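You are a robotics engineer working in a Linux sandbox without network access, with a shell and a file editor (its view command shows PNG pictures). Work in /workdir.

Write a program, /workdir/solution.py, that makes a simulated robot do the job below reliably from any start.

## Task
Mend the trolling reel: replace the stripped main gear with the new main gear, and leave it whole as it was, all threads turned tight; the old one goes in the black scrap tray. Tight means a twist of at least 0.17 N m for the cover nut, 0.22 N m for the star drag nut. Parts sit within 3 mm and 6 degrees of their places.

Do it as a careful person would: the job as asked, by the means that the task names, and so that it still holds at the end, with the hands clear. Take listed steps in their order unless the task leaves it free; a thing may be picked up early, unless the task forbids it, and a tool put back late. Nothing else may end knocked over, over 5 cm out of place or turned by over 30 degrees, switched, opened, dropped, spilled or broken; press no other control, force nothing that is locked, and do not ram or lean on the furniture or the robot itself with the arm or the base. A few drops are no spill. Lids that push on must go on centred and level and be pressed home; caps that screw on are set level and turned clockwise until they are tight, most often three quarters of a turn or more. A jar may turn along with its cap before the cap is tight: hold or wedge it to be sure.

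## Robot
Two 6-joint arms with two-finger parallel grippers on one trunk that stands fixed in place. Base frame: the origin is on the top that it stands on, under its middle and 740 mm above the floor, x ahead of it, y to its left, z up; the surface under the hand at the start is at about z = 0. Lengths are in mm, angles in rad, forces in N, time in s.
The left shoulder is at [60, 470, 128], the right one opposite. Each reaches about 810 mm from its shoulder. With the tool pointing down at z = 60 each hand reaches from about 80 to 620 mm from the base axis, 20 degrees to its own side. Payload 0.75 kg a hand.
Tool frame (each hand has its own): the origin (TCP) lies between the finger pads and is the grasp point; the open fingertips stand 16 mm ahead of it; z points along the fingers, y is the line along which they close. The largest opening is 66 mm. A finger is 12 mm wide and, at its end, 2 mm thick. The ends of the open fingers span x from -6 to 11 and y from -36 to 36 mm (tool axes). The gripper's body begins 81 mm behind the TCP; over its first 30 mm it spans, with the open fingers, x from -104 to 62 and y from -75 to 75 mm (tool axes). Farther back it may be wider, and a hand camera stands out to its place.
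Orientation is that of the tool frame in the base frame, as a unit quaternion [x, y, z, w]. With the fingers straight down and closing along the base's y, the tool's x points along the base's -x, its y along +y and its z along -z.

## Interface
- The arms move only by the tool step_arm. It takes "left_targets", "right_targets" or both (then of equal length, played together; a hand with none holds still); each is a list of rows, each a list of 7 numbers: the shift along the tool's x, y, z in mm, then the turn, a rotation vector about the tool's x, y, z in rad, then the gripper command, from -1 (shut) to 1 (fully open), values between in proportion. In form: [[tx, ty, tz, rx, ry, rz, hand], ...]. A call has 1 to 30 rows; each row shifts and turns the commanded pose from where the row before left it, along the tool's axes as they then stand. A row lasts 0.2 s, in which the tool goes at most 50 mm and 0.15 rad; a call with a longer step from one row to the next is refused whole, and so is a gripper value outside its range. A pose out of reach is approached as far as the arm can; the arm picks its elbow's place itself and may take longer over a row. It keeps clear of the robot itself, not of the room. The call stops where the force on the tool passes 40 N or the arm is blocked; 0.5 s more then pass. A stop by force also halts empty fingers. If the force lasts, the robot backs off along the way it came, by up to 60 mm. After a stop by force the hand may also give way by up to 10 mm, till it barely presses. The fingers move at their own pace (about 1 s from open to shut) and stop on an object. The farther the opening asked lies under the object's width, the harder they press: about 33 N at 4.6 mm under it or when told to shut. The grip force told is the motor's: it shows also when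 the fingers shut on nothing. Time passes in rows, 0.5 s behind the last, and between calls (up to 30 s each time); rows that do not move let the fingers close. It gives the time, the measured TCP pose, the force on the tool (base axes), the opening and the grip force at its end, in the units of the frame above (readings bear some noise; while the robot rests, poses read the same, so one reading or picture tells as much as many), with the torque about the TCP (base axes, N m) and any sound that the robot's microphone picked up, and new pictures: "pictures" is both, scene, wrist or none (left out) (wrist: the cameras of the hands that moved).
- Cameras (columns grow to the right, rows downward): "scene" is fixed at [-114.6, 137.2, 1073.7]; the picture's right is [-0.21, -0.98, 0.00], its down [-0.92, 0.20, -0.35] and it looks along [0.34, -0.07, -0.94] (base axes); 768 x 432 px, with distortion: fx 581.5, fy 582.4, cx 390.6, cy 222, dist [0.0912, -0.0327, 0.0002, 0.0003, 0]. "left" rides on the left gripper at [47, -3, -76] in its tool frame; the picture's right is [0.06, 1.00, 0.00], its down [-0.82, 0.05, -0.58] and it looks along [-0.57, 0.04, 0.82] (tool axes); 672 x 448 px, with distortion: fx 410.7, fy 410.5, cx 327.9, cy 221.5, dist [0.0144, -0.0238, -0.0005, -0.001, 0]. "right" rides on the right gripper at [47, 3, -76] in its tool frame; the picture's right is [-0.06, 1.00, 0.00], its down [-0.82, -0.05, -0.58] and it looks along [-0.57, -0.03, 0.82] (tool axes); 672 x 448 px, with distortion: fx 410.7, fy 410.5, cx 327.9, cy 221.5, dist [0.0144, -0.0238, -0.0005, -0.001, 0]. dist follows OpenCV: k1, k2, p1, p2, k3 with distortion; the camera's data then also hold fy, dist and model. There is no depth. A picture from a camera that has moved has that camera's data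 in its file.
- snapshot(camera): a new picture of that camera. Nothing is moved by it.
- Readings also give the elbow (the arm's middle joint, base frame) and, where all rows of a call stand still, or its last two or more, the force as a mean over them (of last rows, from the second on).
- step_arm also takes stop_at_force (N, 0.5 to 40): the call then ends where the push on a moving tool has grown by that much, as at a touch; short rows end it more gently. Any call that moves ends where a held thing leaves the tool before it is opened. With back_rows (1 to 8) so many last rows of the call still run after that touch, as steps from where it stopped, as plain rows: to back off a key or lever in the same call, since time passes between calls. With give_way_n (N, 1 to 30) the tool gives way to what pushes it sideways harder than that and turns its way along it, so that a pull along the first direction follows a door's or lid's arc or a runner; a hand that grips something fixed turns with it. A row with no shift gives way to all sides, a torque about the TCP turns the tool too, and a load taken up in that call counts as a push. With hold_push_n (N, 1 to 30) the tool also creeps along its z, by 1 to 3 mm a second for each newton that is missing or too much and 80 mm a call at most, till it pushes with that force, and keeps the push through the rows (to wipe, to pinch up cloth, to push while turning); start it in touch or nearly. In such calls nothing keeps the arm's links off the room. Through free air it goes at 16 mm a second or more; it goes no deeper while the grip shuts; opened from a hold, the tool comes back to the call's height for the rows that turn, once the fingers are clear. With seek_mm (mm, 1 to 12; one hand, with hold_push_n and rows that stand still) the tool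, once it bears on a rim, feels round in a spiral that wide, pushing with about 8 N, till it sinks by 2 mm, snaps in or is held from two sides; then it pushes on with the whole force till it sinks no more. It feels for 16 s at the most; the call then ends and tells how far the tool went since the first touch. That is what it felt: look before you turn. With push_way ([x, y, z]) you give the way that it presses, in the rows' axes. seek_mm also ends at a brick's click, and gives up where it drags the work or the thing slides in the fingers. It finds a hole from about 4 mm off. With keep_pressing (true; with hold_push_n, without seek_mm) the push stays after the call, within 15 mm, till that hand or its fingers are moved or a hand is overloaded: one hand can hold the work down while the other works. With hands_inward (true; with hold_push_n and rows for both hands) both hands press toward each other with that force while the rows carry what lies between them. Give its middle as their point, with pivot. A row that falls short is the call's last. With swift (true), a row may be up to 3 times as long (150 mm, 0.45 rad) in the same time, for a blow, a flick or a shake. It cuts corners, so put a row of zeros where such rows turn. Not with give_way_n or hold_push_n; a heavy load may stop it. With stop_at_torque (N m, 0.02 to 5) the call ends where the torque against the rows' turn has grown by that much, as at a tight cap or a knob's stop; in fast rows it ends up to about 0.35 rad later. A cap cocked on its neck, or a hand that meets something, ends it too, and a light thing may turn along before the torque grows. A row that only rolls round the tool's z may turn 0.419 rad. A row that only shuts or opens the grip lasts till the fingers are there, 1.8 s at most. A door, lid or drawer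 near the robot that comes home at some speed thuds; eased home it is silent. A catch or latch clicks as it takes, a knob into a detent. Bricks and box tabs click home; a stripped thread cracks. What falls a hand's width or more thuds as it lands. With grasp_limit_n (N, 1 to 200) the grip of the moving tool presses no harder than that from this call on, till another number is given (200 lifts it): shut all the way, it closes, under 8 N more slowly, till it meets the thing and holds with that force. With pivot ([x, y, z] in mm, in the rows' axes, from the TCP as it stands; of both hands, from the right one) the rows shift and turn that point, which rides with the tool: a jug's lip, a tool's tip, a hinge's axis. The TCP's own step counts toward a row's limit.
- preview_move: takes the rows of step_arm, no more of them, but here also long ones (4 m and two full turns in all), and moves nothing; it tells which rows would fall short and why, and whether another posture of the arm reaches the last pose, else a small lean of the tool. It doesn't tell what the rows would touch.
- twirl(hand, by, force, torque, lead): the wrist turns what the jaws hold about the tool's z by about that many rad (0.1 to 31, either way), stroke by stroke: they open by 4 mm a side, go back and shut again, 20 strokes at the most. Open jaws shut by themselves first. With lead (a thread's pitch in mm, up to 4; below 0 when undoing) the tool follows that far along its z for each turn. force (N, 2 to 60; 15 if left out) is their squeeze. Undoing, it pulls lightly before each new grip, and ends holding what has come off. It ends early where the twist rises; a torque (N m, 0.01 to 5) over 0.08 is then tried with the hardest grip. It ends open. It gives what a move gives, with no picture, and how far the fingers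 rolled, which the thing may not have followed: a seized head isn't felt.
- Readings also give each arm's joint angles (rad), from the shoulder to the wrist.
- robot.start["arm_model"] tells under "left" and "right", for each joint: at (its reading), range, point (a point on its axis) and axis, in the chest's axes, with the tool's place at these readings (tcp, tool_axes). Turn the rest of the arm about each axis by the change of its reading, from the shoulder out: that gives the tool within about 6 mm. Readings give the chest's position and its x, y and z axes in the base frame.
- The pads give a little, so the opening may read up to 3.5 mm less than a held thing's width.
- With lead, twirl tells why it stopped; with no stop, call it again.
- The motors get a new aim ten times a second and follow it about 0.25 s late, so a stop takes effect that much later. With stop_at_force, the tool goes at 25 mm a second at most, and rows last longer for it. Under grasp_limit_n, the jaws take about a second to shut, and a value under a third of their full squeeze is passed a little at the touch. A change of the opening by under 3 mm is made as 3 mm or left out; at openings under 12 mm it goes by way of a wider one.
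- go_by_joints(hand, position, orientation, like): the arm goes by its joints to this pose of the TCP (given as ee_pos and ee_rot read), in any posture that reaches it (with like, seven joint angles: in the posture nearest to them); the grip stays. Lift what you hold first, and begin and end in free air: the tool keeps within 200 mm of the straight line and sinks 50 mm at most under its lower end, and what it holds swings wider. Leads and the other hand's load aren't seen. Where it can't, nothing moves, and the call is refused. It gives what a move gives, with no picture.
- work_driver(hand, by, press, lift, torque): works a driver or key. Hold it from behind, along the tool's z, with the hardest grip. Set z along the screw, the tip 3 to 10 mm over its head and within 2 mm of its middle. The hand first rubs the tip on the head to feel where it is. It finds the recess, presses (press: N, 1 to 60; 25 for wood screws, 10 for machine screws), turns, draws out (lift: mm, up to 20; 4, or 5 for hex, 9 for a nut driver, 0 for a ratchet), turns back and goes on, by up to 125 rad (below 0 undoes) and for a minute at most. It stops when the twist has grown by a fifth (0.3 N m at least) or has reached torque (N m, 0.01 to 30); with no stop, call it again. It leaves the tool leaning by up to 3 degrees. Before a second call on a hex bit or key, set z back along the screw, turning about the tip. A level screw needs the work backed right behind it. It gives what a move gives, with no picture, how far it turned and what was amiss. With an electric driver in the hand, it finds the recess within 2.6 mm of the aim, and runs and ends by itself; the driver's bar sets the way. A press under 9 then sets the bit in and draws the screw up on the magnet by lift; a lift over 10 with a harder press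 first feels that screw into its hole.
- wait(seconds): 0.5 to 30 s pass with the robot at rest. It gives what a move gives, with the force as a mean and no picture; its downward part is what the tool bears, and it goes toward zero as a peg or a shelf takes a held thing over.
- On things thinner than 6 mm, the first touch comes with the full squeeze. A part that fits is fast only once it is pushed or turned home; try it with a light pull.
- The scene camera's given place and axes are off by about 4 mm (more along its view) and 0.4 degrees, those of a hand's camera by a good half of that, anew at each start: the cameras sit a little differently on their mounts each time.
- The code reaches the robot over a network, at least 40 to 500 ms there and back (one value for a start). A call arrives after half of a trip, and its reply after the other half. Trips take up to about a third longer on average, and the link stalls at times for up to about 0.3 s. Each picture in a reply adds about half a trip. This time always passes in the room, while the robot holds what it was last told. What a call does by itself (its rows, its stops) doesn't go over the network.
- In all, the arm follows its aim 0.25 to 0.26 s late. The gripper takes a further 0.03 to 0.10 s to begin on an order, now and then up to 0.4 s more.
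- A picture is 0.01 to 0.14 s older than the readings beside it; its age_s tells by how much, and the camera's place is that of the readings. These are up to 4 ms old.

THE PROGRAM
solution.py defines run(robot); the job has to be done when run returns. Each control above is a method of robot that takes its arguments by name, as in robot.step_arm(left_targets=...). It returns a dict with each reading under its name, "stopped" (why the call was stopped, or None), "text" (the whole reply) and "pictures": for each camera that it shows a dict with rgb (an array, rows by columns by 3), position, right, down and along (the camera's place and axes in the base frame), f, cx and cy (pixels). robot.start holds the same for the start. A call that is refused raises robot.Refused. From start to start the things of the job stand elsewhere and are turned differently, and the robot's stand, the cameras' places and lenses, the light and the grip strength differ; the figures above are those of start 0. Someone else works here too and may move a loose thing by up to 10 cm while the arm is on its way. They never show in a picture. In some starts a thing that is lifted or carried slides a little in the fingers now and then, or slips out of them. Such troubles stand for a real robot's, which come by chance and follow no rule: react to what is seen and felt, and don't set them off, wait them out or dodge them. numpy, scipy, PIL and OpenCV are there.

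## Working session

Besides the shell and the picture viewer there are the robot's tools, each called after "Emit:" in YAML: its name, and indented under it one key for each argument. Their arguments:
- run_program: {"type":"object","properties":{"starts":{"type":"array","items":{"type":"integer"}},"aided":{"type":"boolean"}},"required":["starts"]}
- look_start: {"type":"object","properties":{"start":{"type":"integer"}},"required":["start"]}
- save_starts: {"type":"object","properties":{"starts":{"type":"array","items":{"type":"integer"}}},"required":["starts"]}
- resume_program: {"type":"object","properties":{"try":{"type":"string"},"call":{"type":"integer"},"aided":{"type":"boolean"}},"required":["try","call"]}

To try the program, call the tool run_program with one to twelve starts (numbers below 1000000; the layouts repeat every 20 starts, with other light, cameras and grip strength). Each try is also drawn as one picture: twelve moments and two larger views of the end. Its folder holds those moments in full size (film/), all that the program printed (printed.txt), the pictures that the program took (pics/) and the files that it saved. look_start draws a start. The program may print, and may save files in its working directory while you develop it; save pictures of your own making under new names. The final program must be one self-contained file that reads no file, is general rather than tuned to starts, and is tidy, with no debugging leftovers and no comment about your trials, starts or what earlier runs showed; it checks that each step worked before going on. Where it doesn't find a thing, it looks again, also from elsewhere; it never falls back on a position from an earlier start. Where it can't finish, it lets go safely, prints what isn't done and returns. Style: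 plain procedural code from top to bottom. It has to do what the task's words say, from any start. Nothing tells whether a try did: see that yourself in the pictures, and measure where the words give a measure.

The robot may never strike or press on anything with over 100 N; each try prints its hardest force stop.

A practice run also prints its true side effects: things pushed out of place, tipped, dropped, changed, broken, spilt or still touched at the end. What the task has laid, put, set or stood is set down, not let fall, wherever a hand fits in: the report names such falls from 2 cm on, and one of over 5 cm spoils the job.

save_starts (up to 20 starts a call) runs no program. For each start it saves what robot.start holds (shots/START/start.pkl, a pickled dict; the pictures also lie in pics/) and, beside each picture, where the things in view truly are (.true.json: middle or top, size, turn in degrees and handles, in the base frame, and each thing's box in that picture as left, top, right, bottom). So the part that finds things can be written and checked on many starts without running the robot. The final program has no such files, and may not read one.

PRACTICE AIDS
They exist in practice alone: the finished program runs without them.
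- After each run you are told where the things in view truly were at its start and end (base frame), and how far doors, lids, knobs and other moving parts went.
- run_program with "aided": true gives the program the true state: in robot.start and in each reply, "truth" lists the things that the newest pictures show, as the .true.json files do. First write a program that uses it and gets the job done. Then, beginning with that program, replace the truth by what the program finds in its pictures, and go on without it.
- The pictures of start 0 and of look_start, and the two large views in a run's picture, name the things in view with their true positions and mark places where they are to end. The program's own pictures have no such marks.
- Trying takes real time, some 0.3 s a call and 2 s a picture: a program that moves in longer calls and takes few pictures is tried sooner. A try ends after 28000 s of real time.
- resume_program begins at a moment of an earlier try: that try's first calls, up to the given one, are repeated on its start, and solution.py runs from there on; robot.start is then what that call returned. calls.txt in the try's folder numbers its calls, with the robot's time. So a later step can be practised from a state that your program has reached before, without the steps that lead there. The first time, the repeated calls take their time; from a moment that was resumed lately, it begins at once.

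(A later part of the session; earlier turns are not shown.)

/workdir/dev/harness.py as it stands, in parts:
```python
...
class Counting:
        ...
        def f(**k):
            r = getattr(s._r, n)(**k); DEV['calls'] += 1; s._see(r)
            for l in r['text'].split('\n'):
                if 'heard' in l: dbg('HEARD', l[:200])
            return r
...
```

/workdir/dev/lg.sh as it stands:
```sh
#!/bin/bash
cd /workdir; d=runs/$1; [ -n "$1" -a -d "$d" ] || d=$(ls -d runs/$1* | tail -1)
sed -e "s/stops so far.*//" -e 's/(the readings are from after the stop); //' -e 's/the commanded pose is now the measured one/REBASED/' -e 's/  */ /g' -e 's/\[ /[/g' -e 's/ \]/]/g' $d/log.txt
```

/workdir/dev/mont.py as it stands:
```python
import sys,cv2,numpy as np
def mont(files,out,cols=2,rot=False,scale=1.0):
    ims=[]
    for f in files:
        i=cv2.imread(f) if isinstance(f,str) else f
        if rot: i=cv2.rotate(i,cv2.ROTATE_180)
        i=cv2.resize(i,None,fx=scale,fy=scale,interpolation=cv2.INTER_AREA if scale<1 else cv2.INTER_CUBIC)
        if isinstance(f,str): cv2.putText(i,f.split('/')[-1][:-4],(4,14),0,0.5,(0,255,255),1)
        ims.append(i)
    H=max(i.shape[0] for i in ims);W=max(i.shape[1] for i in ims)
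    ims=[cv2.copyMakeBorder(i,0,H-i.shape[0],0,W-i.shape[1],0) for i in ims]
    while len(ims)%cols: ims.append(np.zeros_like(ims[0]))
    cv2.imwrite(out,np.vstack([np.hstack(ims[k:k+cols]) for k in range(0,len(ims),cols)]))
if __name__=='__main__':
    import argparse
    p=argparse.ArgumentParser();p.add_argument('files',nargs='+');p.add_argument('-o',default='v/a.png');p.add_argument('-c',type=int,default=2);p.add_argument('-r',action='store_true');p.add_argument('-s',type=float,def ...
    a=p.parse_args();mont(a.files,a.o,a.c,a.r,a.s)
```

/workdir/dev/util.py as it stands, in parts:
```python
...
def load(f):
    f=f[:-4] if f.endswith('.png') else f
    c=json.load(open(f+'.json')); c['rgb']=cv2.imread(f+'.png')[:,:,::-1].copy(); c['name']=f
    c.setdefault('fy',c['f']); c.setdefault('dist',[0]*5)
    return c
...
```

View /workdir/v/a.png

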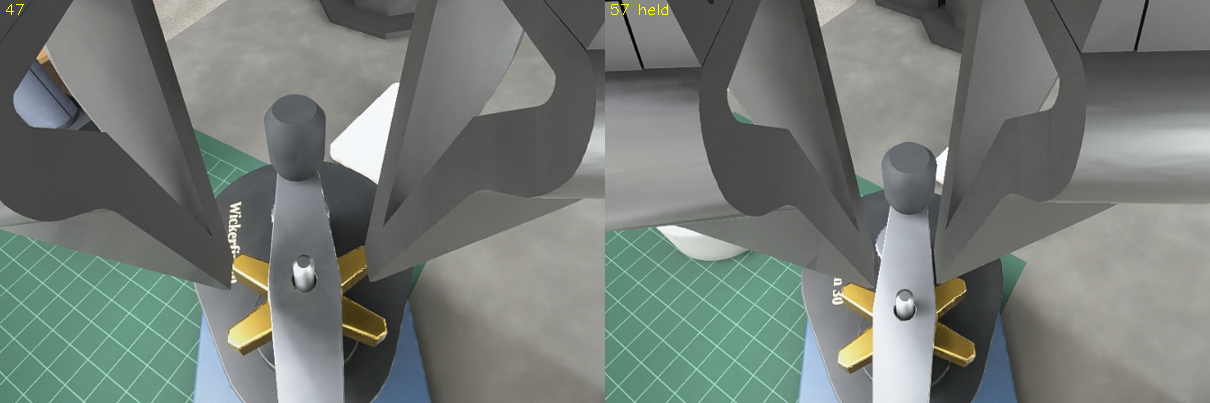

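```bash
cd /workdir/dev && ls ../runs/026_start17/cam_8[3-9]*.pkl | sed 's/.*cam_//;s/.pkl//' | tr '\n' ' '; python3 vw.py -r 026_start17 842 848 855 860 867 873 -c 3 -s 1.2 -o -k 170 190 520 448
```

```text
836 842 849 855 860 867 873 880 889 895 899 Traceback (most recent call last):
  File "/workdir/dev/vw.py", line 16, in <module>
    d=cam_of(r,n); c=d['cam']; items=[]
  File "/workdir/dev/vw.py", line 8, in cam_of
    d=pickle.load(open(f'{rundir(r)}/cam_{int(n):03d}.pkl','rb'))
                  ~~~~^^^^^^^^^^^^^^^^^^^^^^^^^^^^^^^^^^^^^^^^^^
FileNotFoundError: [Errno 2] No such file or directory: '/workdir/runs/026_start17/cam_848.pkl'
```

```bash
cd /workdir/dev && python3 vw.py -r 026_start17 842 849 855 860 867 873 -c 3 -s 1.2 -o -k 170 190 520 448
```

```text
(no output)
```

View /workdir/v/a.png

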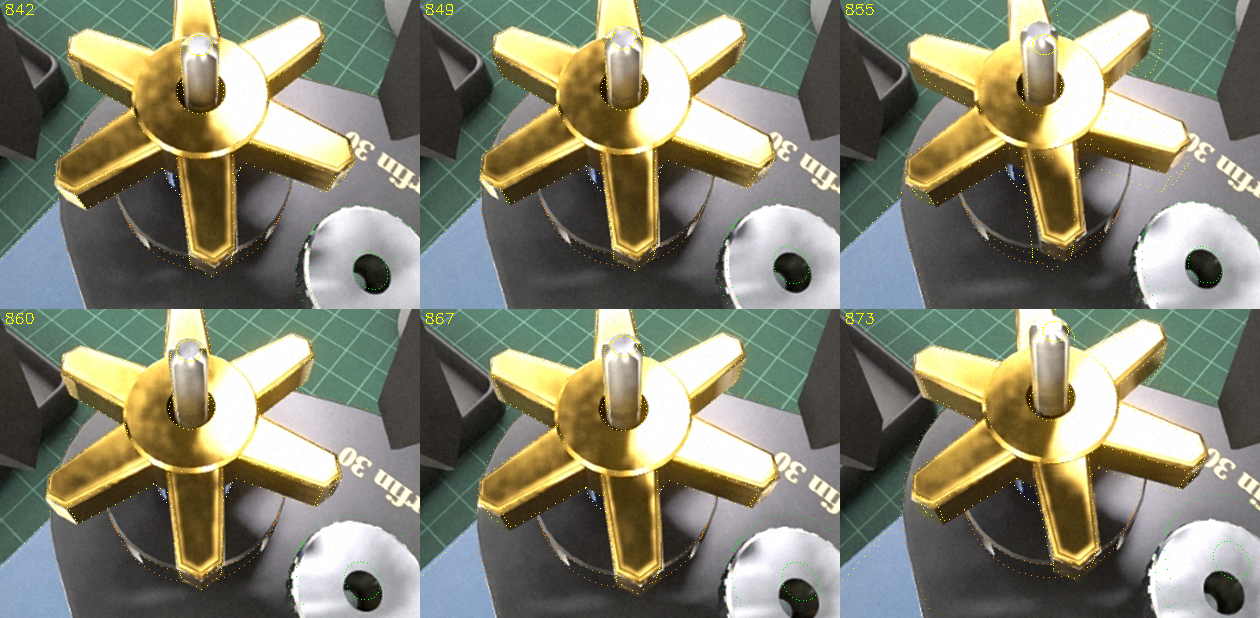

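```bash
cd /workdir/dev && ./lg.sh 026_start17 | cut -c1-175 | sed -n '/off old/,/on drum/p' | grep -v -E "see\b|settle" | sed -e 's/lag \[[^]]*\] //' -e 's/ roll .*//' | awk '!/lower/ || NR%2==0' | head -70; ./lg.sh 026_start17 | cut -c1-190 | sed -n '/^\[73[0-9]/,/on nut/p' | grep -E "STOP|tight|roll [0-9]"; ./lg.sh 026_start17 | cut -c1-190 | sed -n '/^\[96[0-9]/,/on cap/p' | head -16
```

```text
[387] == checkpoint off old call 387 cpu 9
[392] slack [-26.88 1.21]
[399] errors [1.65 0.18 -1.01 -3.28 -1.29 -0.05] [-0.28 0.06 0.26] [230.01 -24.43 1.93]
[402] part new 0.82 [8.01 0.83 -0.19 -0.04 0.13 -0.07] [265.01 236.83 3.81]
[406] part new 0.82 [0.34 0.02 0.23 0.04 0.09 -0.14] [265.35 236.85 4.05]
[408] grip new pad [265.7 237. 14.7] z [0.1 0.2] w 25.2 F [1.9 -1.7 6.5] [0.18 0.15 0.01]
[408] hold [0.23 0.08 -0.32 0.18 -0.1 0.09]
[410] held new 0.78 [-0.18 0.05 -0.77 0.07 0.06 0.01]
[415] held new 0.81 [-0.17 0.1 -1.07 0.02 0.18 0.02]
[419] lower pad [351.2 -0. 16.6] z [0.1 0.4] w 25.2 F [2.2 -1.9 2.] [0.11 0.12 0.]
[421] lower pad [351.2 0.1 13.1] z [-0. 0.3] w 25.2 F [-3.2 3.3 4.7] [0.27 0.13 0.]
[422] set new [351.38 0.21 2.33]
[424] open pad [351.9 -1.1 13.1] z [0.1 0.] w 42.2 F [-1.1 0.1 -0.4] [-0.18 -0.08 0.02]
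[427] part new 0.86 [0.47 -0.05 -0.44 0.07 0.03 -0.12] [351.43 0.68 1.9]
[429] == checkpoint hand_over call 429 cpu 10
[432] part new 0.85 [-1.8 10.04 -1.43 -0.05 0. -0.03] [341.38 -1.07 0.48]
[436] part new 0.83 [0.23 -0.1 -0.22 0.02 0.08 -0.01] [341.47 -0.85 0.26]
[439] grip new pad [-29.4 110.2 7.9] z [-0.1 0.1] w 25.2 F [6.7 10.7 4.6] [-0.32 0.03 0.04]
[439] hold [-0.09 -0.06 -1.44 -0.14 0.1 -0.15]
[441] held new 0.78 [0.13 -0.1 -0.16 0.03 1.77 -0.01]
[445] held new 0.78 [0.19 -0.14 -0.17 -0.14 1.41 -0.02]
[454] over tip pad [-0.4 0.2 204.8] z [-0.3 0.2] w 25.2 F [-0.2 -0.3 -1.2] [0.04 -0.09 -0.03]
[456] lower pad [-0.4 -0.1 203.1] z [-0.3 0.2] w 25.2 F [5.2 13. 3.4] [-0.17 0. -0.01]
[458] lower pad [-0. -0.1 198.6] z [-0.3 0.2] w 25.2 F [4.5 15.1 3.] [-0.18 -0.01 -0.02]
[460] lower pad [-0.6 0.1 188.9] z [-0.3 0.2] w 25.2 F [4.8 14. 3.5] [-0.17 0.01 0.02]
[462] lower pad [-0.7 -0.9 173.8] z [-0.5 0.1] w 25.2 F [4.2 12. 2.2] [-0.13 0.06 0.01]
[464] lower pad [-1.3 -0.7 157.] z [-0.5 0.5] w 25.2 F [3.8 11.6 1.7] [-0.17 0.02 -0.05]
[466] lower pad [-1. -1.4 143.6] z [-0.8 0.4] w 25.2 F [-1.4 0.4 1.7] [-0.17 0.11 0.03]
[468] lower pad [-1. -1.2 124.8] z [-0.7 0.3] w 25.2 F [-0.8 1.7 1.9] [-0.2 0.07 0.01]
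[470] lower pad [-0.8 -1.2 115.2] z [-0.9 0.3] w 25.2 F [-1.2 1.3 1.9] [-0.2 0.08 -0.03]
[472] lower pad [-0.8 -1.1 111.1] z [-0.9 0.4] w 25.2 F [-0.2 0.9 4.7] [-0.13 0.11 -0.02]
[473] rests new 4.1
[476] open pad [-0.6 -2.2 109.5] z [-0.9 0.2] w 42.2 F [0.6 1.1 -3.3] [0.14 -0.03 0.04]
[480] == checkpoint on new call 480 cpu 11
[484] part drum 0.87 [-10.24 1.2 2.26 0.06 0.36 0.32] [352.74 -466.33 3.32]
[488] part drum 0.87 [0.68 0.11 0.31 0.01 0.22 0.03] [352.06 -466.44 3.62]
[492] grip drum pad [351.4 -466.6 5.7] z [0. -0.1] w 36.6 F [3.8 0.5 0.1] [0.06 -0.24 -0.01]
[492] hold [-0.62 -0.03 -0.96 -0.11 0.02 -0.11]
[494] held drum 0.83 [0.95 -0.08 0.45 0.07 -1.09 -0.02]
[498] held drum 0.84 [1.03 -0.01 0.73 0.07 -1.21 -0.01]
[509] over tip pad [0.4 0. 197.8] z [-0.1 0.] w 36.3 F [1.3 2.4 1.7] [0.11 0.01 0.03]
[510] lower pad [0.1 -0.3 197.6] z [-0.2 0.1] w 36.3 F [0.9 3.7 2.9] [-0.12 0.13 -0.01]
[512] lower pad [0.1 -0.2 192.1] z [-0.1 0.2] w 36.3 F [2.7 5.9 4.2] [-0.13 0.15 0.]
[514] lower pad [0. -0.8 185.7] z [-0.2 0.1] w 36.3 F [4.1 12.3 3.4] [-0.13 -0.01 -0.03]
[516] lower pad [0.3 0.1 173.] z [-0.2 0.1] w 36.3 F [2.8 9.9 3.1] [-0.15 0.07 -0.01]
[518] lower pad [0. 0. 156.3] z [-0.3 0.] w 36.3 F [4.3 11.1 3.3] [-0.13 0.04 -0.03]
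[520] lower pad [0.1 0.1 137.9] z [-0.2 0.1] w 36.3 F [-0.2 -1.9 0.2] [0.11 -0.03 -0.03]
[522] lower pad [0.3 0.2 121.8] z [-0.1 0.2] w 36.3 F [3.5 11.2 1.] [-0.08 0.14 0.]
[524] lower pad [0.3 0.1 117.6] z [-0.3 0.3] w 36.3 F [4. 10.8 2.3] [-0.12 0.13 0.01]
[526] lower pad [-0.9 -0. 112.2] z [-0.6 0.2] w 36.3 F [-0.3 0. 1.] [0.16 -0.1 -0.02]
[528] lower pad [-1.1 -0.2 109.5] z [-0.7 0.3] w 36.3 F [1.3 5.9 3.9] [-0.1 0.02 0.]
[529] rests drum -8.3
[532] open pad [-1.1 -0.9 107.7] z [-0.6 0.1] w 54.4 F [0.6 1.7 0.4] [-0.08 -0.02 0.03]
[536] == checkpoint on drum call 536 cpu 11
[732] roll 5.95 pad [-37.9 -0.2 146.8] z [1.8 -0.7] lag [1.6 -4.1 21.3 2. -0.4 -1.6] w 22.6 F [-1.3 -6.2 -4.9] [0.23 -0.18 0.18] roll 0.6
[736] STOP pad [-39.2 -1.3 148.] z [1.9 -0.4] lag [2.3 -5.3 19.8 1.9 -0.4 4.2] w 22.6 F [-2.2 -6.1 -0.1] [0.35 -0.19 -0.19] roll -1.09 stopped in row 3 (right hand): the torque grew by the a
[736] roll 5.96 pad [-39.2 -1.3 148.] z [1.9 -0.4] lag [0. 0. 0. 0. 0. 0.] w 22.6 F [-2.2 -6.1 -0.1] [0.35 -0.19 -0.19] roll -1.09 stopped in row 3 (right hand): the torque grew by the amoun
[737] tight pad [-39.2 -1.3 148.] z [1.7 -0.4] lag [0.1 0.1 0. -0. 0. -2.5] w 22.6 F [0. -0.9 0.9] [0.06 -0.21 0.06] roll -1.09
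[738] tight pad [-39.2 -1.4 148.] z [1.8 -0.5] lag [0.2 0.1 0. 0.1 -0.2 -3.6] w 22.6 F [2.6 5.4 2.7] [-0.14 0.06 0.27] roll -1.07
[739] tight pad [-39.2 -1.3 148.] z [1.8 -0.4] lag [0.2 0.1 0. 0. -0. -3.9] w 22.6 F [2.3 3.3 1.5] [-0.09 0.04 0.29] roll -1.04
[740] tight pad [-39.7 -1.4 148.] z [1.6 -0.3] lag [0.3 -0.3 0. -0.1 0.1 -3.8] w 22.6 F [1.5 3.5 1.6] [-0.06 -0.02 0.34] roll -1.0
[741] tight pad [-39.8 -1.5 148.] z [1.6 -0.4] lag [0.4 -0.4 0. -0.1 -0. -3.8] w 22.6 F [2.4 3.7 1.9] [-0.04 -0.03 0.29] roll -0.96
[742] tight pad [-40.1 -1.4 148.] z [1.6 -0.4] lag [0.3 -0.7 0. -0.2 0. -3.6] w 22.6 F [3.2 8.7 4.2] [-0.16 0.03 0.26] roll -0.91
[743] tight pad [-39.9 -1.1 148.] z [1.4 -0.4] lag [0. -0.5 0. -0.3 -0. -3.6] w 22.6 F [0.4 -1.7 0.7] [0.28 -0.25 0.26] roll -0.88
[744] tight pad [-40. -1.2 148.] z [1.4 -0.3] lag [0.2 -0.6 0. -0.3 0.1 -4.] w 22.6 F [-0.5 -0.8 0.4] [0.3 -0.07 0.3] roll -0.84
[745] tight pad [-40.2 -1.3 148.1] z [1.5 -0.3] lag [0.3 -0.8 -0.1 -0.3 0.1 -3.3] w 22.6 F [3.2 7.9 4.1] [-0.16 0.01 0.2] roll -0.79
[746] tight pad [-40.3 -1.3 148.1] z [1.5 -0.3] lag [0.3 -1. -0.1 -0.3 0.1 -4.1] w 22.6 F [-1.6 -6.3 -1.1] [0.33 -0.04 0.31] roll -0.76
[747] tight pad [-40.9 -1.7 147.9] z [1.5 -0.4] lag [0.7 -1.6 0.1 -0.3 0. -3.8] w 22.6 F [3.4 8.1 3.9] [-0.21 -0.08 0.33] roll -0.72
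[748] tight pad [-41. -1.7 147.9] z [1.4 -0.3] lag [0.8 -1.7 0.1 -0.4 0.1 -4.7] w 22.6 F [1.6 1.9 -0.6] [0.05 0.07 0.41] roll -0.69
[960] lower pad [0.1 -0.1 189.9] z [-0.1 -0.] lag [-0.5 -1.2 6.6 1.1 -0.5 -0.] w 17.4 F [1.4 6.3 3.6] [-0.1 0.12 0.] roll -0.44
[961] lower pad [0.3 0.1 187.1] z [-0.1 -0.] lag [-0.7 -1.1 6.9 1.1 -0.5 -0.] w 17.4 F [2. 5.5 2.6] [-0.17 0.09 0.] roll -0.44
[962] lower pad [0.3 -0. 184.5] z [-0.1 -0.] lag [-0.6 -1. 7. 1.1 -0.5 0.] w 17.4 F [1.8 5.3 3.2] [-0.14 0.1 0.02] roll -0.44
[963] lower pad [0.3 0. 183.5] z [-0.3 0.1] lag [-0.5 -0.9 5.4 0.9 -0.4 0.] w 17.4 F [2.4 8.2 7.6] [-0.18 0.1 0.01] roll -0.44
[964] lower pad [0.1 0.2 183.4] z [-0.6 0.4] lag [-0.3 -0.2 -2.7 -0.1 0.1 -0.] w 17.4 F [2. 5.6 14.2] [-0.23 0.11 0.] roll -0.44
[964] rests cap -3.8
[966] press pad [-0. 0.3 183.3] z [-1. 0.4] lag [-0.4 -0.2 -4.7 -0.4 0.1 -0.] w 17.4 F [1.5 4.9 15.6] [-0.24 0.1 -0.02] roll -0.44
[967] HEARD heard: snap
[967] press pad [0.5 0.3 182.7] z [-1. 0.4] lag [-0.4 0.3 -6.1 -0.4 0.1 -0.] w 17.4 F [0.6 3.3 17.2] [-0.4 0.14 0.02] roll -0.44 heard: snap
[968] press pad [0.4 0.3 182.7] z [-1. 0.6] lag [-0.4 0.2 -8.1 -0.4 0.3 0.1] w 17.4 F [-0.1 0.3 17.6] [-0.39 0.17 -0.05] roll -0.44
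[969] press pad [0.4 0.3 182.8] z [-1.3 0.6] lag [-1.2 0.6 -10.2 -0.7 0.5 0.2] w 17.4 F [1.3 0.9 19.5] [-0.44 0.16 -0.02] roll -0.44
[970] press pad [0.4 0.4 182.6] z [-1.5 0.9] lag [-1.2 0.6 -12.1 -1. 0.7 0.3] w 17.4 F [0.1 0.3 22.7] [-0.42 0.22 0.01] roll -0.44
[971] press pad [0.4 0.4 182.6] z [-1.7 1.] lag [-1.2 0.7 -14.1 -1.2 0.8 0.3] w 17.4 F [0.2 -0.2 24.6] [-0.4 0.22 -0.01] roll -0.44
[972] press pad [0.3 0.4 182.5] z [-2. 0.9] lag [-1.2 0.7 -16. -1.4 0.7 0.3] w 17.4 F [-0.2 -0.2 26.7] [-0.43 0.22 0.] roll -0.44
[973] press pad [0.1 0.4 182.3] z [-2.1 1.1] lag [-1.2 0.5 -17.8 -1.6 0.8 0.3] w 17.8 F [-0.7 -1.4 30.] [-0.46 0.21 0.02] roll -0.44
[976] open pad [0. -0. 182.3] z [-2.2 0.8] lag [-0.1 0.1 9.5 1.4 -0.6 0.1] w 33.7 F [1.1 4.3 0.9] [-0.03 -0.04 -0.02] roll -0.44
```

```bash
cd /workdir/dev && ls ../runs/026_start17/cam_[45]*.pkl | sed 's/.*cam_//;s/.pkl//' | tr '\n' ' '; python3 - <<'E'
import pickle,glob,numpy as np
for n in (474,480,498,530,536):
    d=pickle.load(open(f'/workdir/runs/026_start17/cam_{n}.pkl','rb'))
    print(n,[(t['name'],t['centre'],t['tilt']) for t in d['truth'] if 'gear' in t['name'] or 'drum' in t['name']])
E
python3 vw.py -r 026_start17 474 480 498 530 536 -c 3 -s 1.2 -o -k 170 190 520 448;  ./lg.sh 026_start17 | cut -c1-175 | sed -n '/^\[52[2-9]/p;/^\[47[0-3]/p'
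```

```text
402 406 410 415 427 432 436 441 445 446 450 474 480 484 488 494 498 499 502 530 536 539 543 548 553 554 560 583 589 592 594 598 474 [('new main gear', [225.0, -25.0, 131.0], 1), ('stripped main gear', [264.0, -224.0, 13.0], 0), ('gear change leaflet', [550.0, -71.0, 133.0], 0)]
480 [('new main gear', [225.0, -26.0, 105.0], 0), ('stripped main gear', [264.0, -224.0, 13.0], 0), ('gear change leaflet', [550.0, -71.0, 133.0], 0)]
498 [('new main gear', [225.0, -26.0, 105.0], 0), ('drag drum', [227.0, -25.0, 233.0], 1), ('stripped main gear', [264.0, -224.0, 13.0], 0), ('gear change leaflet', [550.0, -71.0, 133.0], 0)]
530 [('new main gear', [225.0, -26.0, 105.0], 0), ('drag drum', [224.0, -26.0, 119.0], 1), ('stripped main gear', [264.0, -224.0, 13.0], 0), ('gear change leaflet', [550.0, -71.0, 133.0], 0)]
536 [('new main gear', [225.0, -26.0, 105.0], 0), ('drag drum', [224.0, -26.0, 119.0], 0), ('stripped main gear', [264.0, -224.0, 13.0], 0), ('gear change leaflet', [550.0, -71.0, 133.0], 0)]
[470] lower pad [-0.8 -1.2 115.2] z [-0.9 0.3] lag [2.8 0.1 5.3 0.6 -0.4 -0.3] w 25.2 F [-1.2 1.3 1.9] [-0.2 0.08 -0.03] roll -0.37
[471] lower pad [-1.1 -1.2 112.9] z [-0.9 0.4] lag [2.9 -0.2 5. 0.5 -0.3 -0.3] w 25.2 F [0.1 0.6 2.4] [-0.19 0.07 -0.02] roll -0.37
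[472] lower pad [-0.8 -1.1 111.1] z [-0.9 0.4] lag [2.8 0.1 4.3 0.5 -0.3 -0.3] w 25.2 F [-0.2 0.9 4.7] [-0.13 0.11 -0.02] roll -0.37
[473] lower pad [-0.5 -2. 109.6] z [-0.9 0.3] lag [3.6 0.5 3.3 0.6 -0.4 -0.3] w 25.2 F [-1. 0.5 10.4] [-0.35 0.14 0.] roll -0.37
[473] rests new 4.1
[522] lower pad [0.3 0.2 121.8] z [-0.1 0.2] lag [-0.2 0. 17. 2. -0.4 -0.2] w 36.3 F [3.5 11.2 1.] [-0.08 0.14 0.] roll -0.31
[523] lower pad [0.2 0.2 120.3] z [-0.2 0.1] lag [-0.1 0.1 16. 1.9 -0.5 -0.1] w 36.3 F [4.4 11.8 1.4] [-0.1 0.12 -0.03] roll -0.31
[524] lower pad [0.3 0.1 117.6] z [-0.3 0.3] lag [0.1 0.3 16.2 1.8 -0.4 -0.1] w 36.3 F [4. 10.8 2.3] [-0.12 0.13 0.01] roll -0.31
[525] lower pad [0. 0.2 116.4] z [-0.2 0.1] lag [0.5 1.8 5.5 0.8 -0.1 -0.1] w 36.3 F [-1.4 -2.6 1.7] [-0.16 -0.01 -0.02] roll -0.31
[526] lower pad [-0.9 -0. 112.2] z [-0.6 0.2] lag [0.4 -0.3 4.4 0.2 0. -0.1] w 36.3 F [-0.3 0. 1.] [0.16 -0.1 -0.02] roll -0.31
[527] lower pad [-1.1 -0.3 111.1] z [-0.6 0.2] lag [0.4 -1.3 3. -0.1 0.1 -0.1] w 36.3 F [1.2 5.9 4.7] [-0.08 0.02 -0.02] roll -0.31
[528] lower pad [-1.1 -0.2 109.5] z [-0.7 0.3] lag [0.3 -1.2 2.1 -0.1 0.2 -0.1] w 36.3 F [1.3 5.9 3.9] [-0.1 0.02 0.] roll -0.31
[529] lower pad [-1. -0.4 107.7] z [-0.6 0.3] lag [0.5 -1. 1.4 -0.1 0.2 -0.1] w 36.3 F [1.4 5.9 8.7] [-0.2 0.09 0.01] roll -0.31
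[529] rests drum -8.3
```

View /workdir/v/a.png

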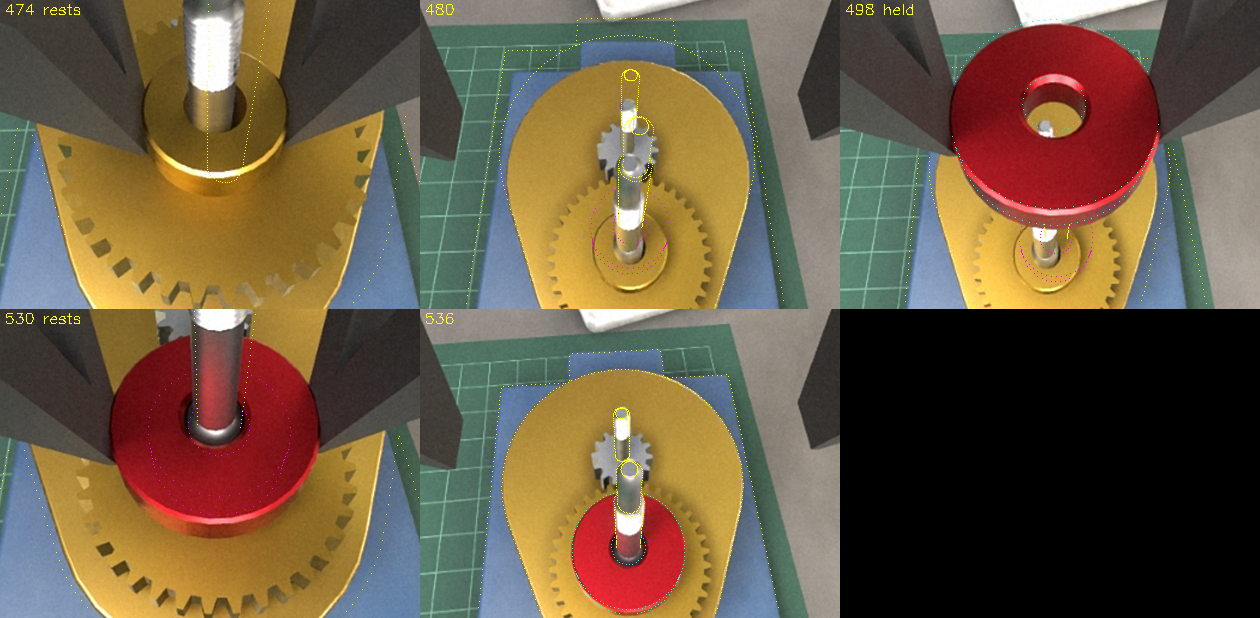

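```bash
cd /workdir/dev && ./lg.sh 026_start17 | cut -c1-175 | sed -n '/off cover/,/on cover/p' | grep -E "see|checkpoint"; python3 vw.py -r 026_start17 366 393 446 450 -c 2 -s 0.9 -o
```

```text
[336] == checkpoint off cover call 336 cpu 8
[339] see 0.82 [-0.68 -0.32 -0.36 0.05 0.05 0.27] [-0.03 -0.01 -0.07 0.05 0.04 0.01]
[342] see 0.8 [0.07 0.22 0.51 -0.01 -0.1 -0.26] [0. 0.01 0.07 -0.01 -0.1 -0.01]
[363] == checkpoint off drum call 363 cpu 8
[366] see 0.82 [-0.23 -0.05 -0.99 0.04 0.08 0.24] [-0.02 -0. -0.2 0.04 0.08 0.01]
[370] see 0.76 [0.3 0.04 1.24 -0.02 -0.23 -0.09] [0.01 0. 0.17 -0.02 -0.22 -0.01]
[387] == checkpoint off old call 387 cpu 9
[393] see 0.84 [-12.04 2.61 -1.74 -3.42 1. -0.62] [0.14 0.19 0.55 -0.08 -0.01 -0.03]
[395] see 0.85 [0. -1.4 -0.1 -0.63 -0.25 -0.07] [-0.04 -0.01 -0.01 -0.18 -0.09 -0.02]
[397] see 0.83 [0.05 -0.65 0.64 -0.25 0.09 0.26] [0.01 -0. 0.17 -0.11 0.05 0.01]
[399] see 0.82 [0.85 1.58 1.12 -0.04 -0.2 -0.03] [-0.02 0.09 0.18 -0.03 -0.08 0.01]
[429] == checkpoint hand_over call 429 cpu 10
[446] see 0.62 [2.22 -5.74 29.05 0.48 0.55 3.21] [0.81 -0.09 9.32 0.47 0.48 -1.16]
[450] see 0.53 [-5.25 -6.19 11.47 2.62 -0.66 -1.32] [-5.25 -6.19 11.47 2.62 -0.66 -1.32]
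[480] see 0.48 [-1.95 -2.46 -7.21 -0.9 0.87 -2.81] [-1.95 -2.46 -7.21 -0.9 0.87 -2.81]
[480] == checkpoint on new call 480 cpu 11
[499] see 0.72 [5.55 -3.38 -15.38 -0.91 5.59 -2.29] [1.34 0.16 -4.58 -0.98 5.4 -0.09]
[502] see 0.75 [0.53 1.12 -4.97 -1.53 4.45 -0.78] [1.56 0.61 -3.71 -1.5 4.31 0.16]
[536] see 0.82 [-1.84 -1.22 -9.95 0.17 -0.25 -0.19] [-0.23 -0.04 -1.77 0.16 -0.25 0.02]
[536] == checkpoint on drum call 536 cpu 11
[554] see 0.0 [0. 0. 0. -0. 0. 0.] [0. 0. 0. -0. 0. 0.]
[560] see 0.0 [-0. 0. 0. 0. -0. -0.] [-0. 0. 0. 0. -0. -0.]
[589] see 0.78 [0.02 -0.01 -1.71 -0.35 -0.25 0.18] [-0. 0.03 -0.26 -0.34 -0.24 -0.]
[589] == checkpoint on cover call 589 cpu 12
```

View /workdir/v/a.png

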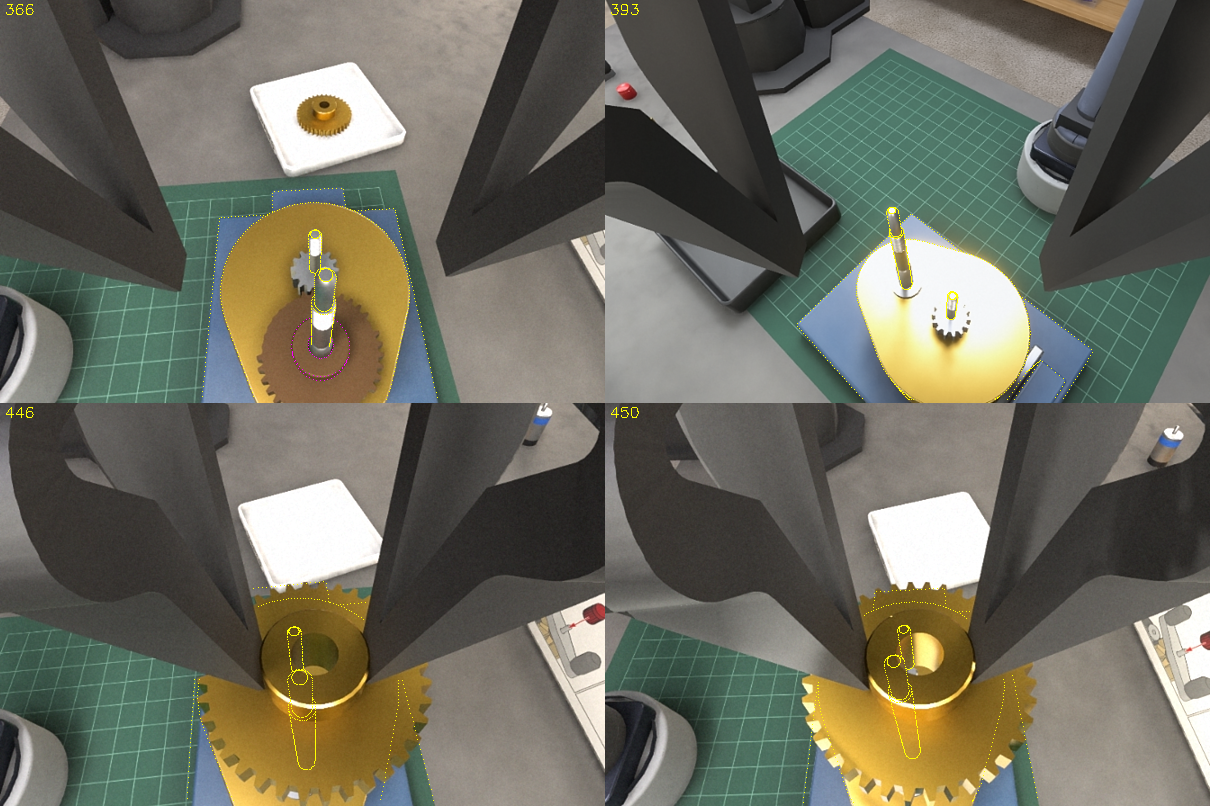

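```bash
cd /workdir/dev && python3 - <<'E'
import pickle,glob,json
for r in ('026_start17','022_start2'):
    print(r,[f[-7:-4] for f in sorted(glob.glob(f'/workdir/runs/{r}/cam_*.pkl')) if pickle.load(open(f,'rb'))['tag']=='part'])
t=json.load(open(glob.glob('/workdir/shots/0/pics/*scene.true.json')[0]))
for x in (t if isinstance(t,list) else t['things']): print({k:v for k,v in x.items() if k not in('box',)})
E
python3 vw.py -r 026_start17 309 387 592 022_start2:191 -c 2 -s 0.9
```

```text
026_start17 ['043', '069', '140', '168', '309', '336', '363', '387', '402', '406', '427', '432', '436', '484', '488', '539', '543', '592', '594', '759', '761', '803', '805', '899', '902', '940', '942']
022_start2 ['039', '067', '161', '191', '318', '343', '369', '393', '408', '413']
{'name': 'trolling reel', 'centre': [218.0, -14.0, 96.0], 'size': [200.0, 150.0, 191.0], 'yaw': -55.0, 'tilt': 0, 'foot_top_z': [0.0, 191.0]}
{'name': 'new main gear', 'centre': [213.0, 205.0, 13.0], 'size': [56.0, 56.0, 18.0], 'yaw': -97.0, 'tilt': 0, 'foot_top_z': [4.0, 22.0]}
{'name': 'side cover', 'centre': [219.0, -16.0, 117.0], 'size': [128.0, 104.0, 50.0], 'yaw': -55.0, 'tilt': 0, 'foot_top_z': [92.0, 142.0]}
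{'name': 'reel crank', 'centre': [236.0, -38.0, 187.0], 'size': [112.0, 22.0, 35.0], 'yaw': -55.0, 'tilt': 0, 'foot_top_z': [170.0, 205.0]}
{'name': 'cover nut', 'centre': [213.0, -6.0, 142.0], 'size': [24.0, 24.0, 25.0], 'yaw': -55.0, 'tilt': 0, 'foot_top_z': [130.0, 155.0]}
{'name': 'star drag nut', 'centre': [236.0, -38.0, 164.0], 'size': [56.0, 49.0, 12.0], 'yaw': -55.0, 'tilt': 0, 'foot_top_z': [158.0, 170.0]}
{'name': 'crank cap', 'centre': [236.0, -38.0, 189.0], 'size': [19.0, 19.0, 18.0], 'yaw': -55.0, 'tilt': 0, 'foot_top_z': [180.0, 198.0]}
{'name': 'black scrap tray', 'top': [200.0, -279.0, 4.0], 'size': [132.0, 132.0], 'yaw': -89.0}
{'name': 'gear change leaflet', 'centre': [523.0, -143.0, 133.0], 'size': [420.0, 193.0, 265.0], 'yaw': -87.0, 'tilt': 0, 'foot_top_z': [0.0, 265.0]}
{'name': 'black scrap tray', 'centre': [200.0, -279.0, 15.0], 'size': [140.0, 140.0, 30.0], 'yaw': -89.0, 'tilt': 0, 'foot_top_z': [0.0, 30.0]}
{'name': 'decoy motor', 'centre': [530.0, 340.0, 27.0], 'size': [26.0, 26.0, 54.0], 'yaw': 102.0, 'tilt': 0, 'foot_top_z': [0.0, 54.0]}
{'name': 'white spares tray', 'centre': [213.0, 205.0, 8.0], 'size': [130.0, 130.0, 16.0], 'yaw': -97.0, 'tilt': 0, 'foot_top_z': [0.0, 16.0]}
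```

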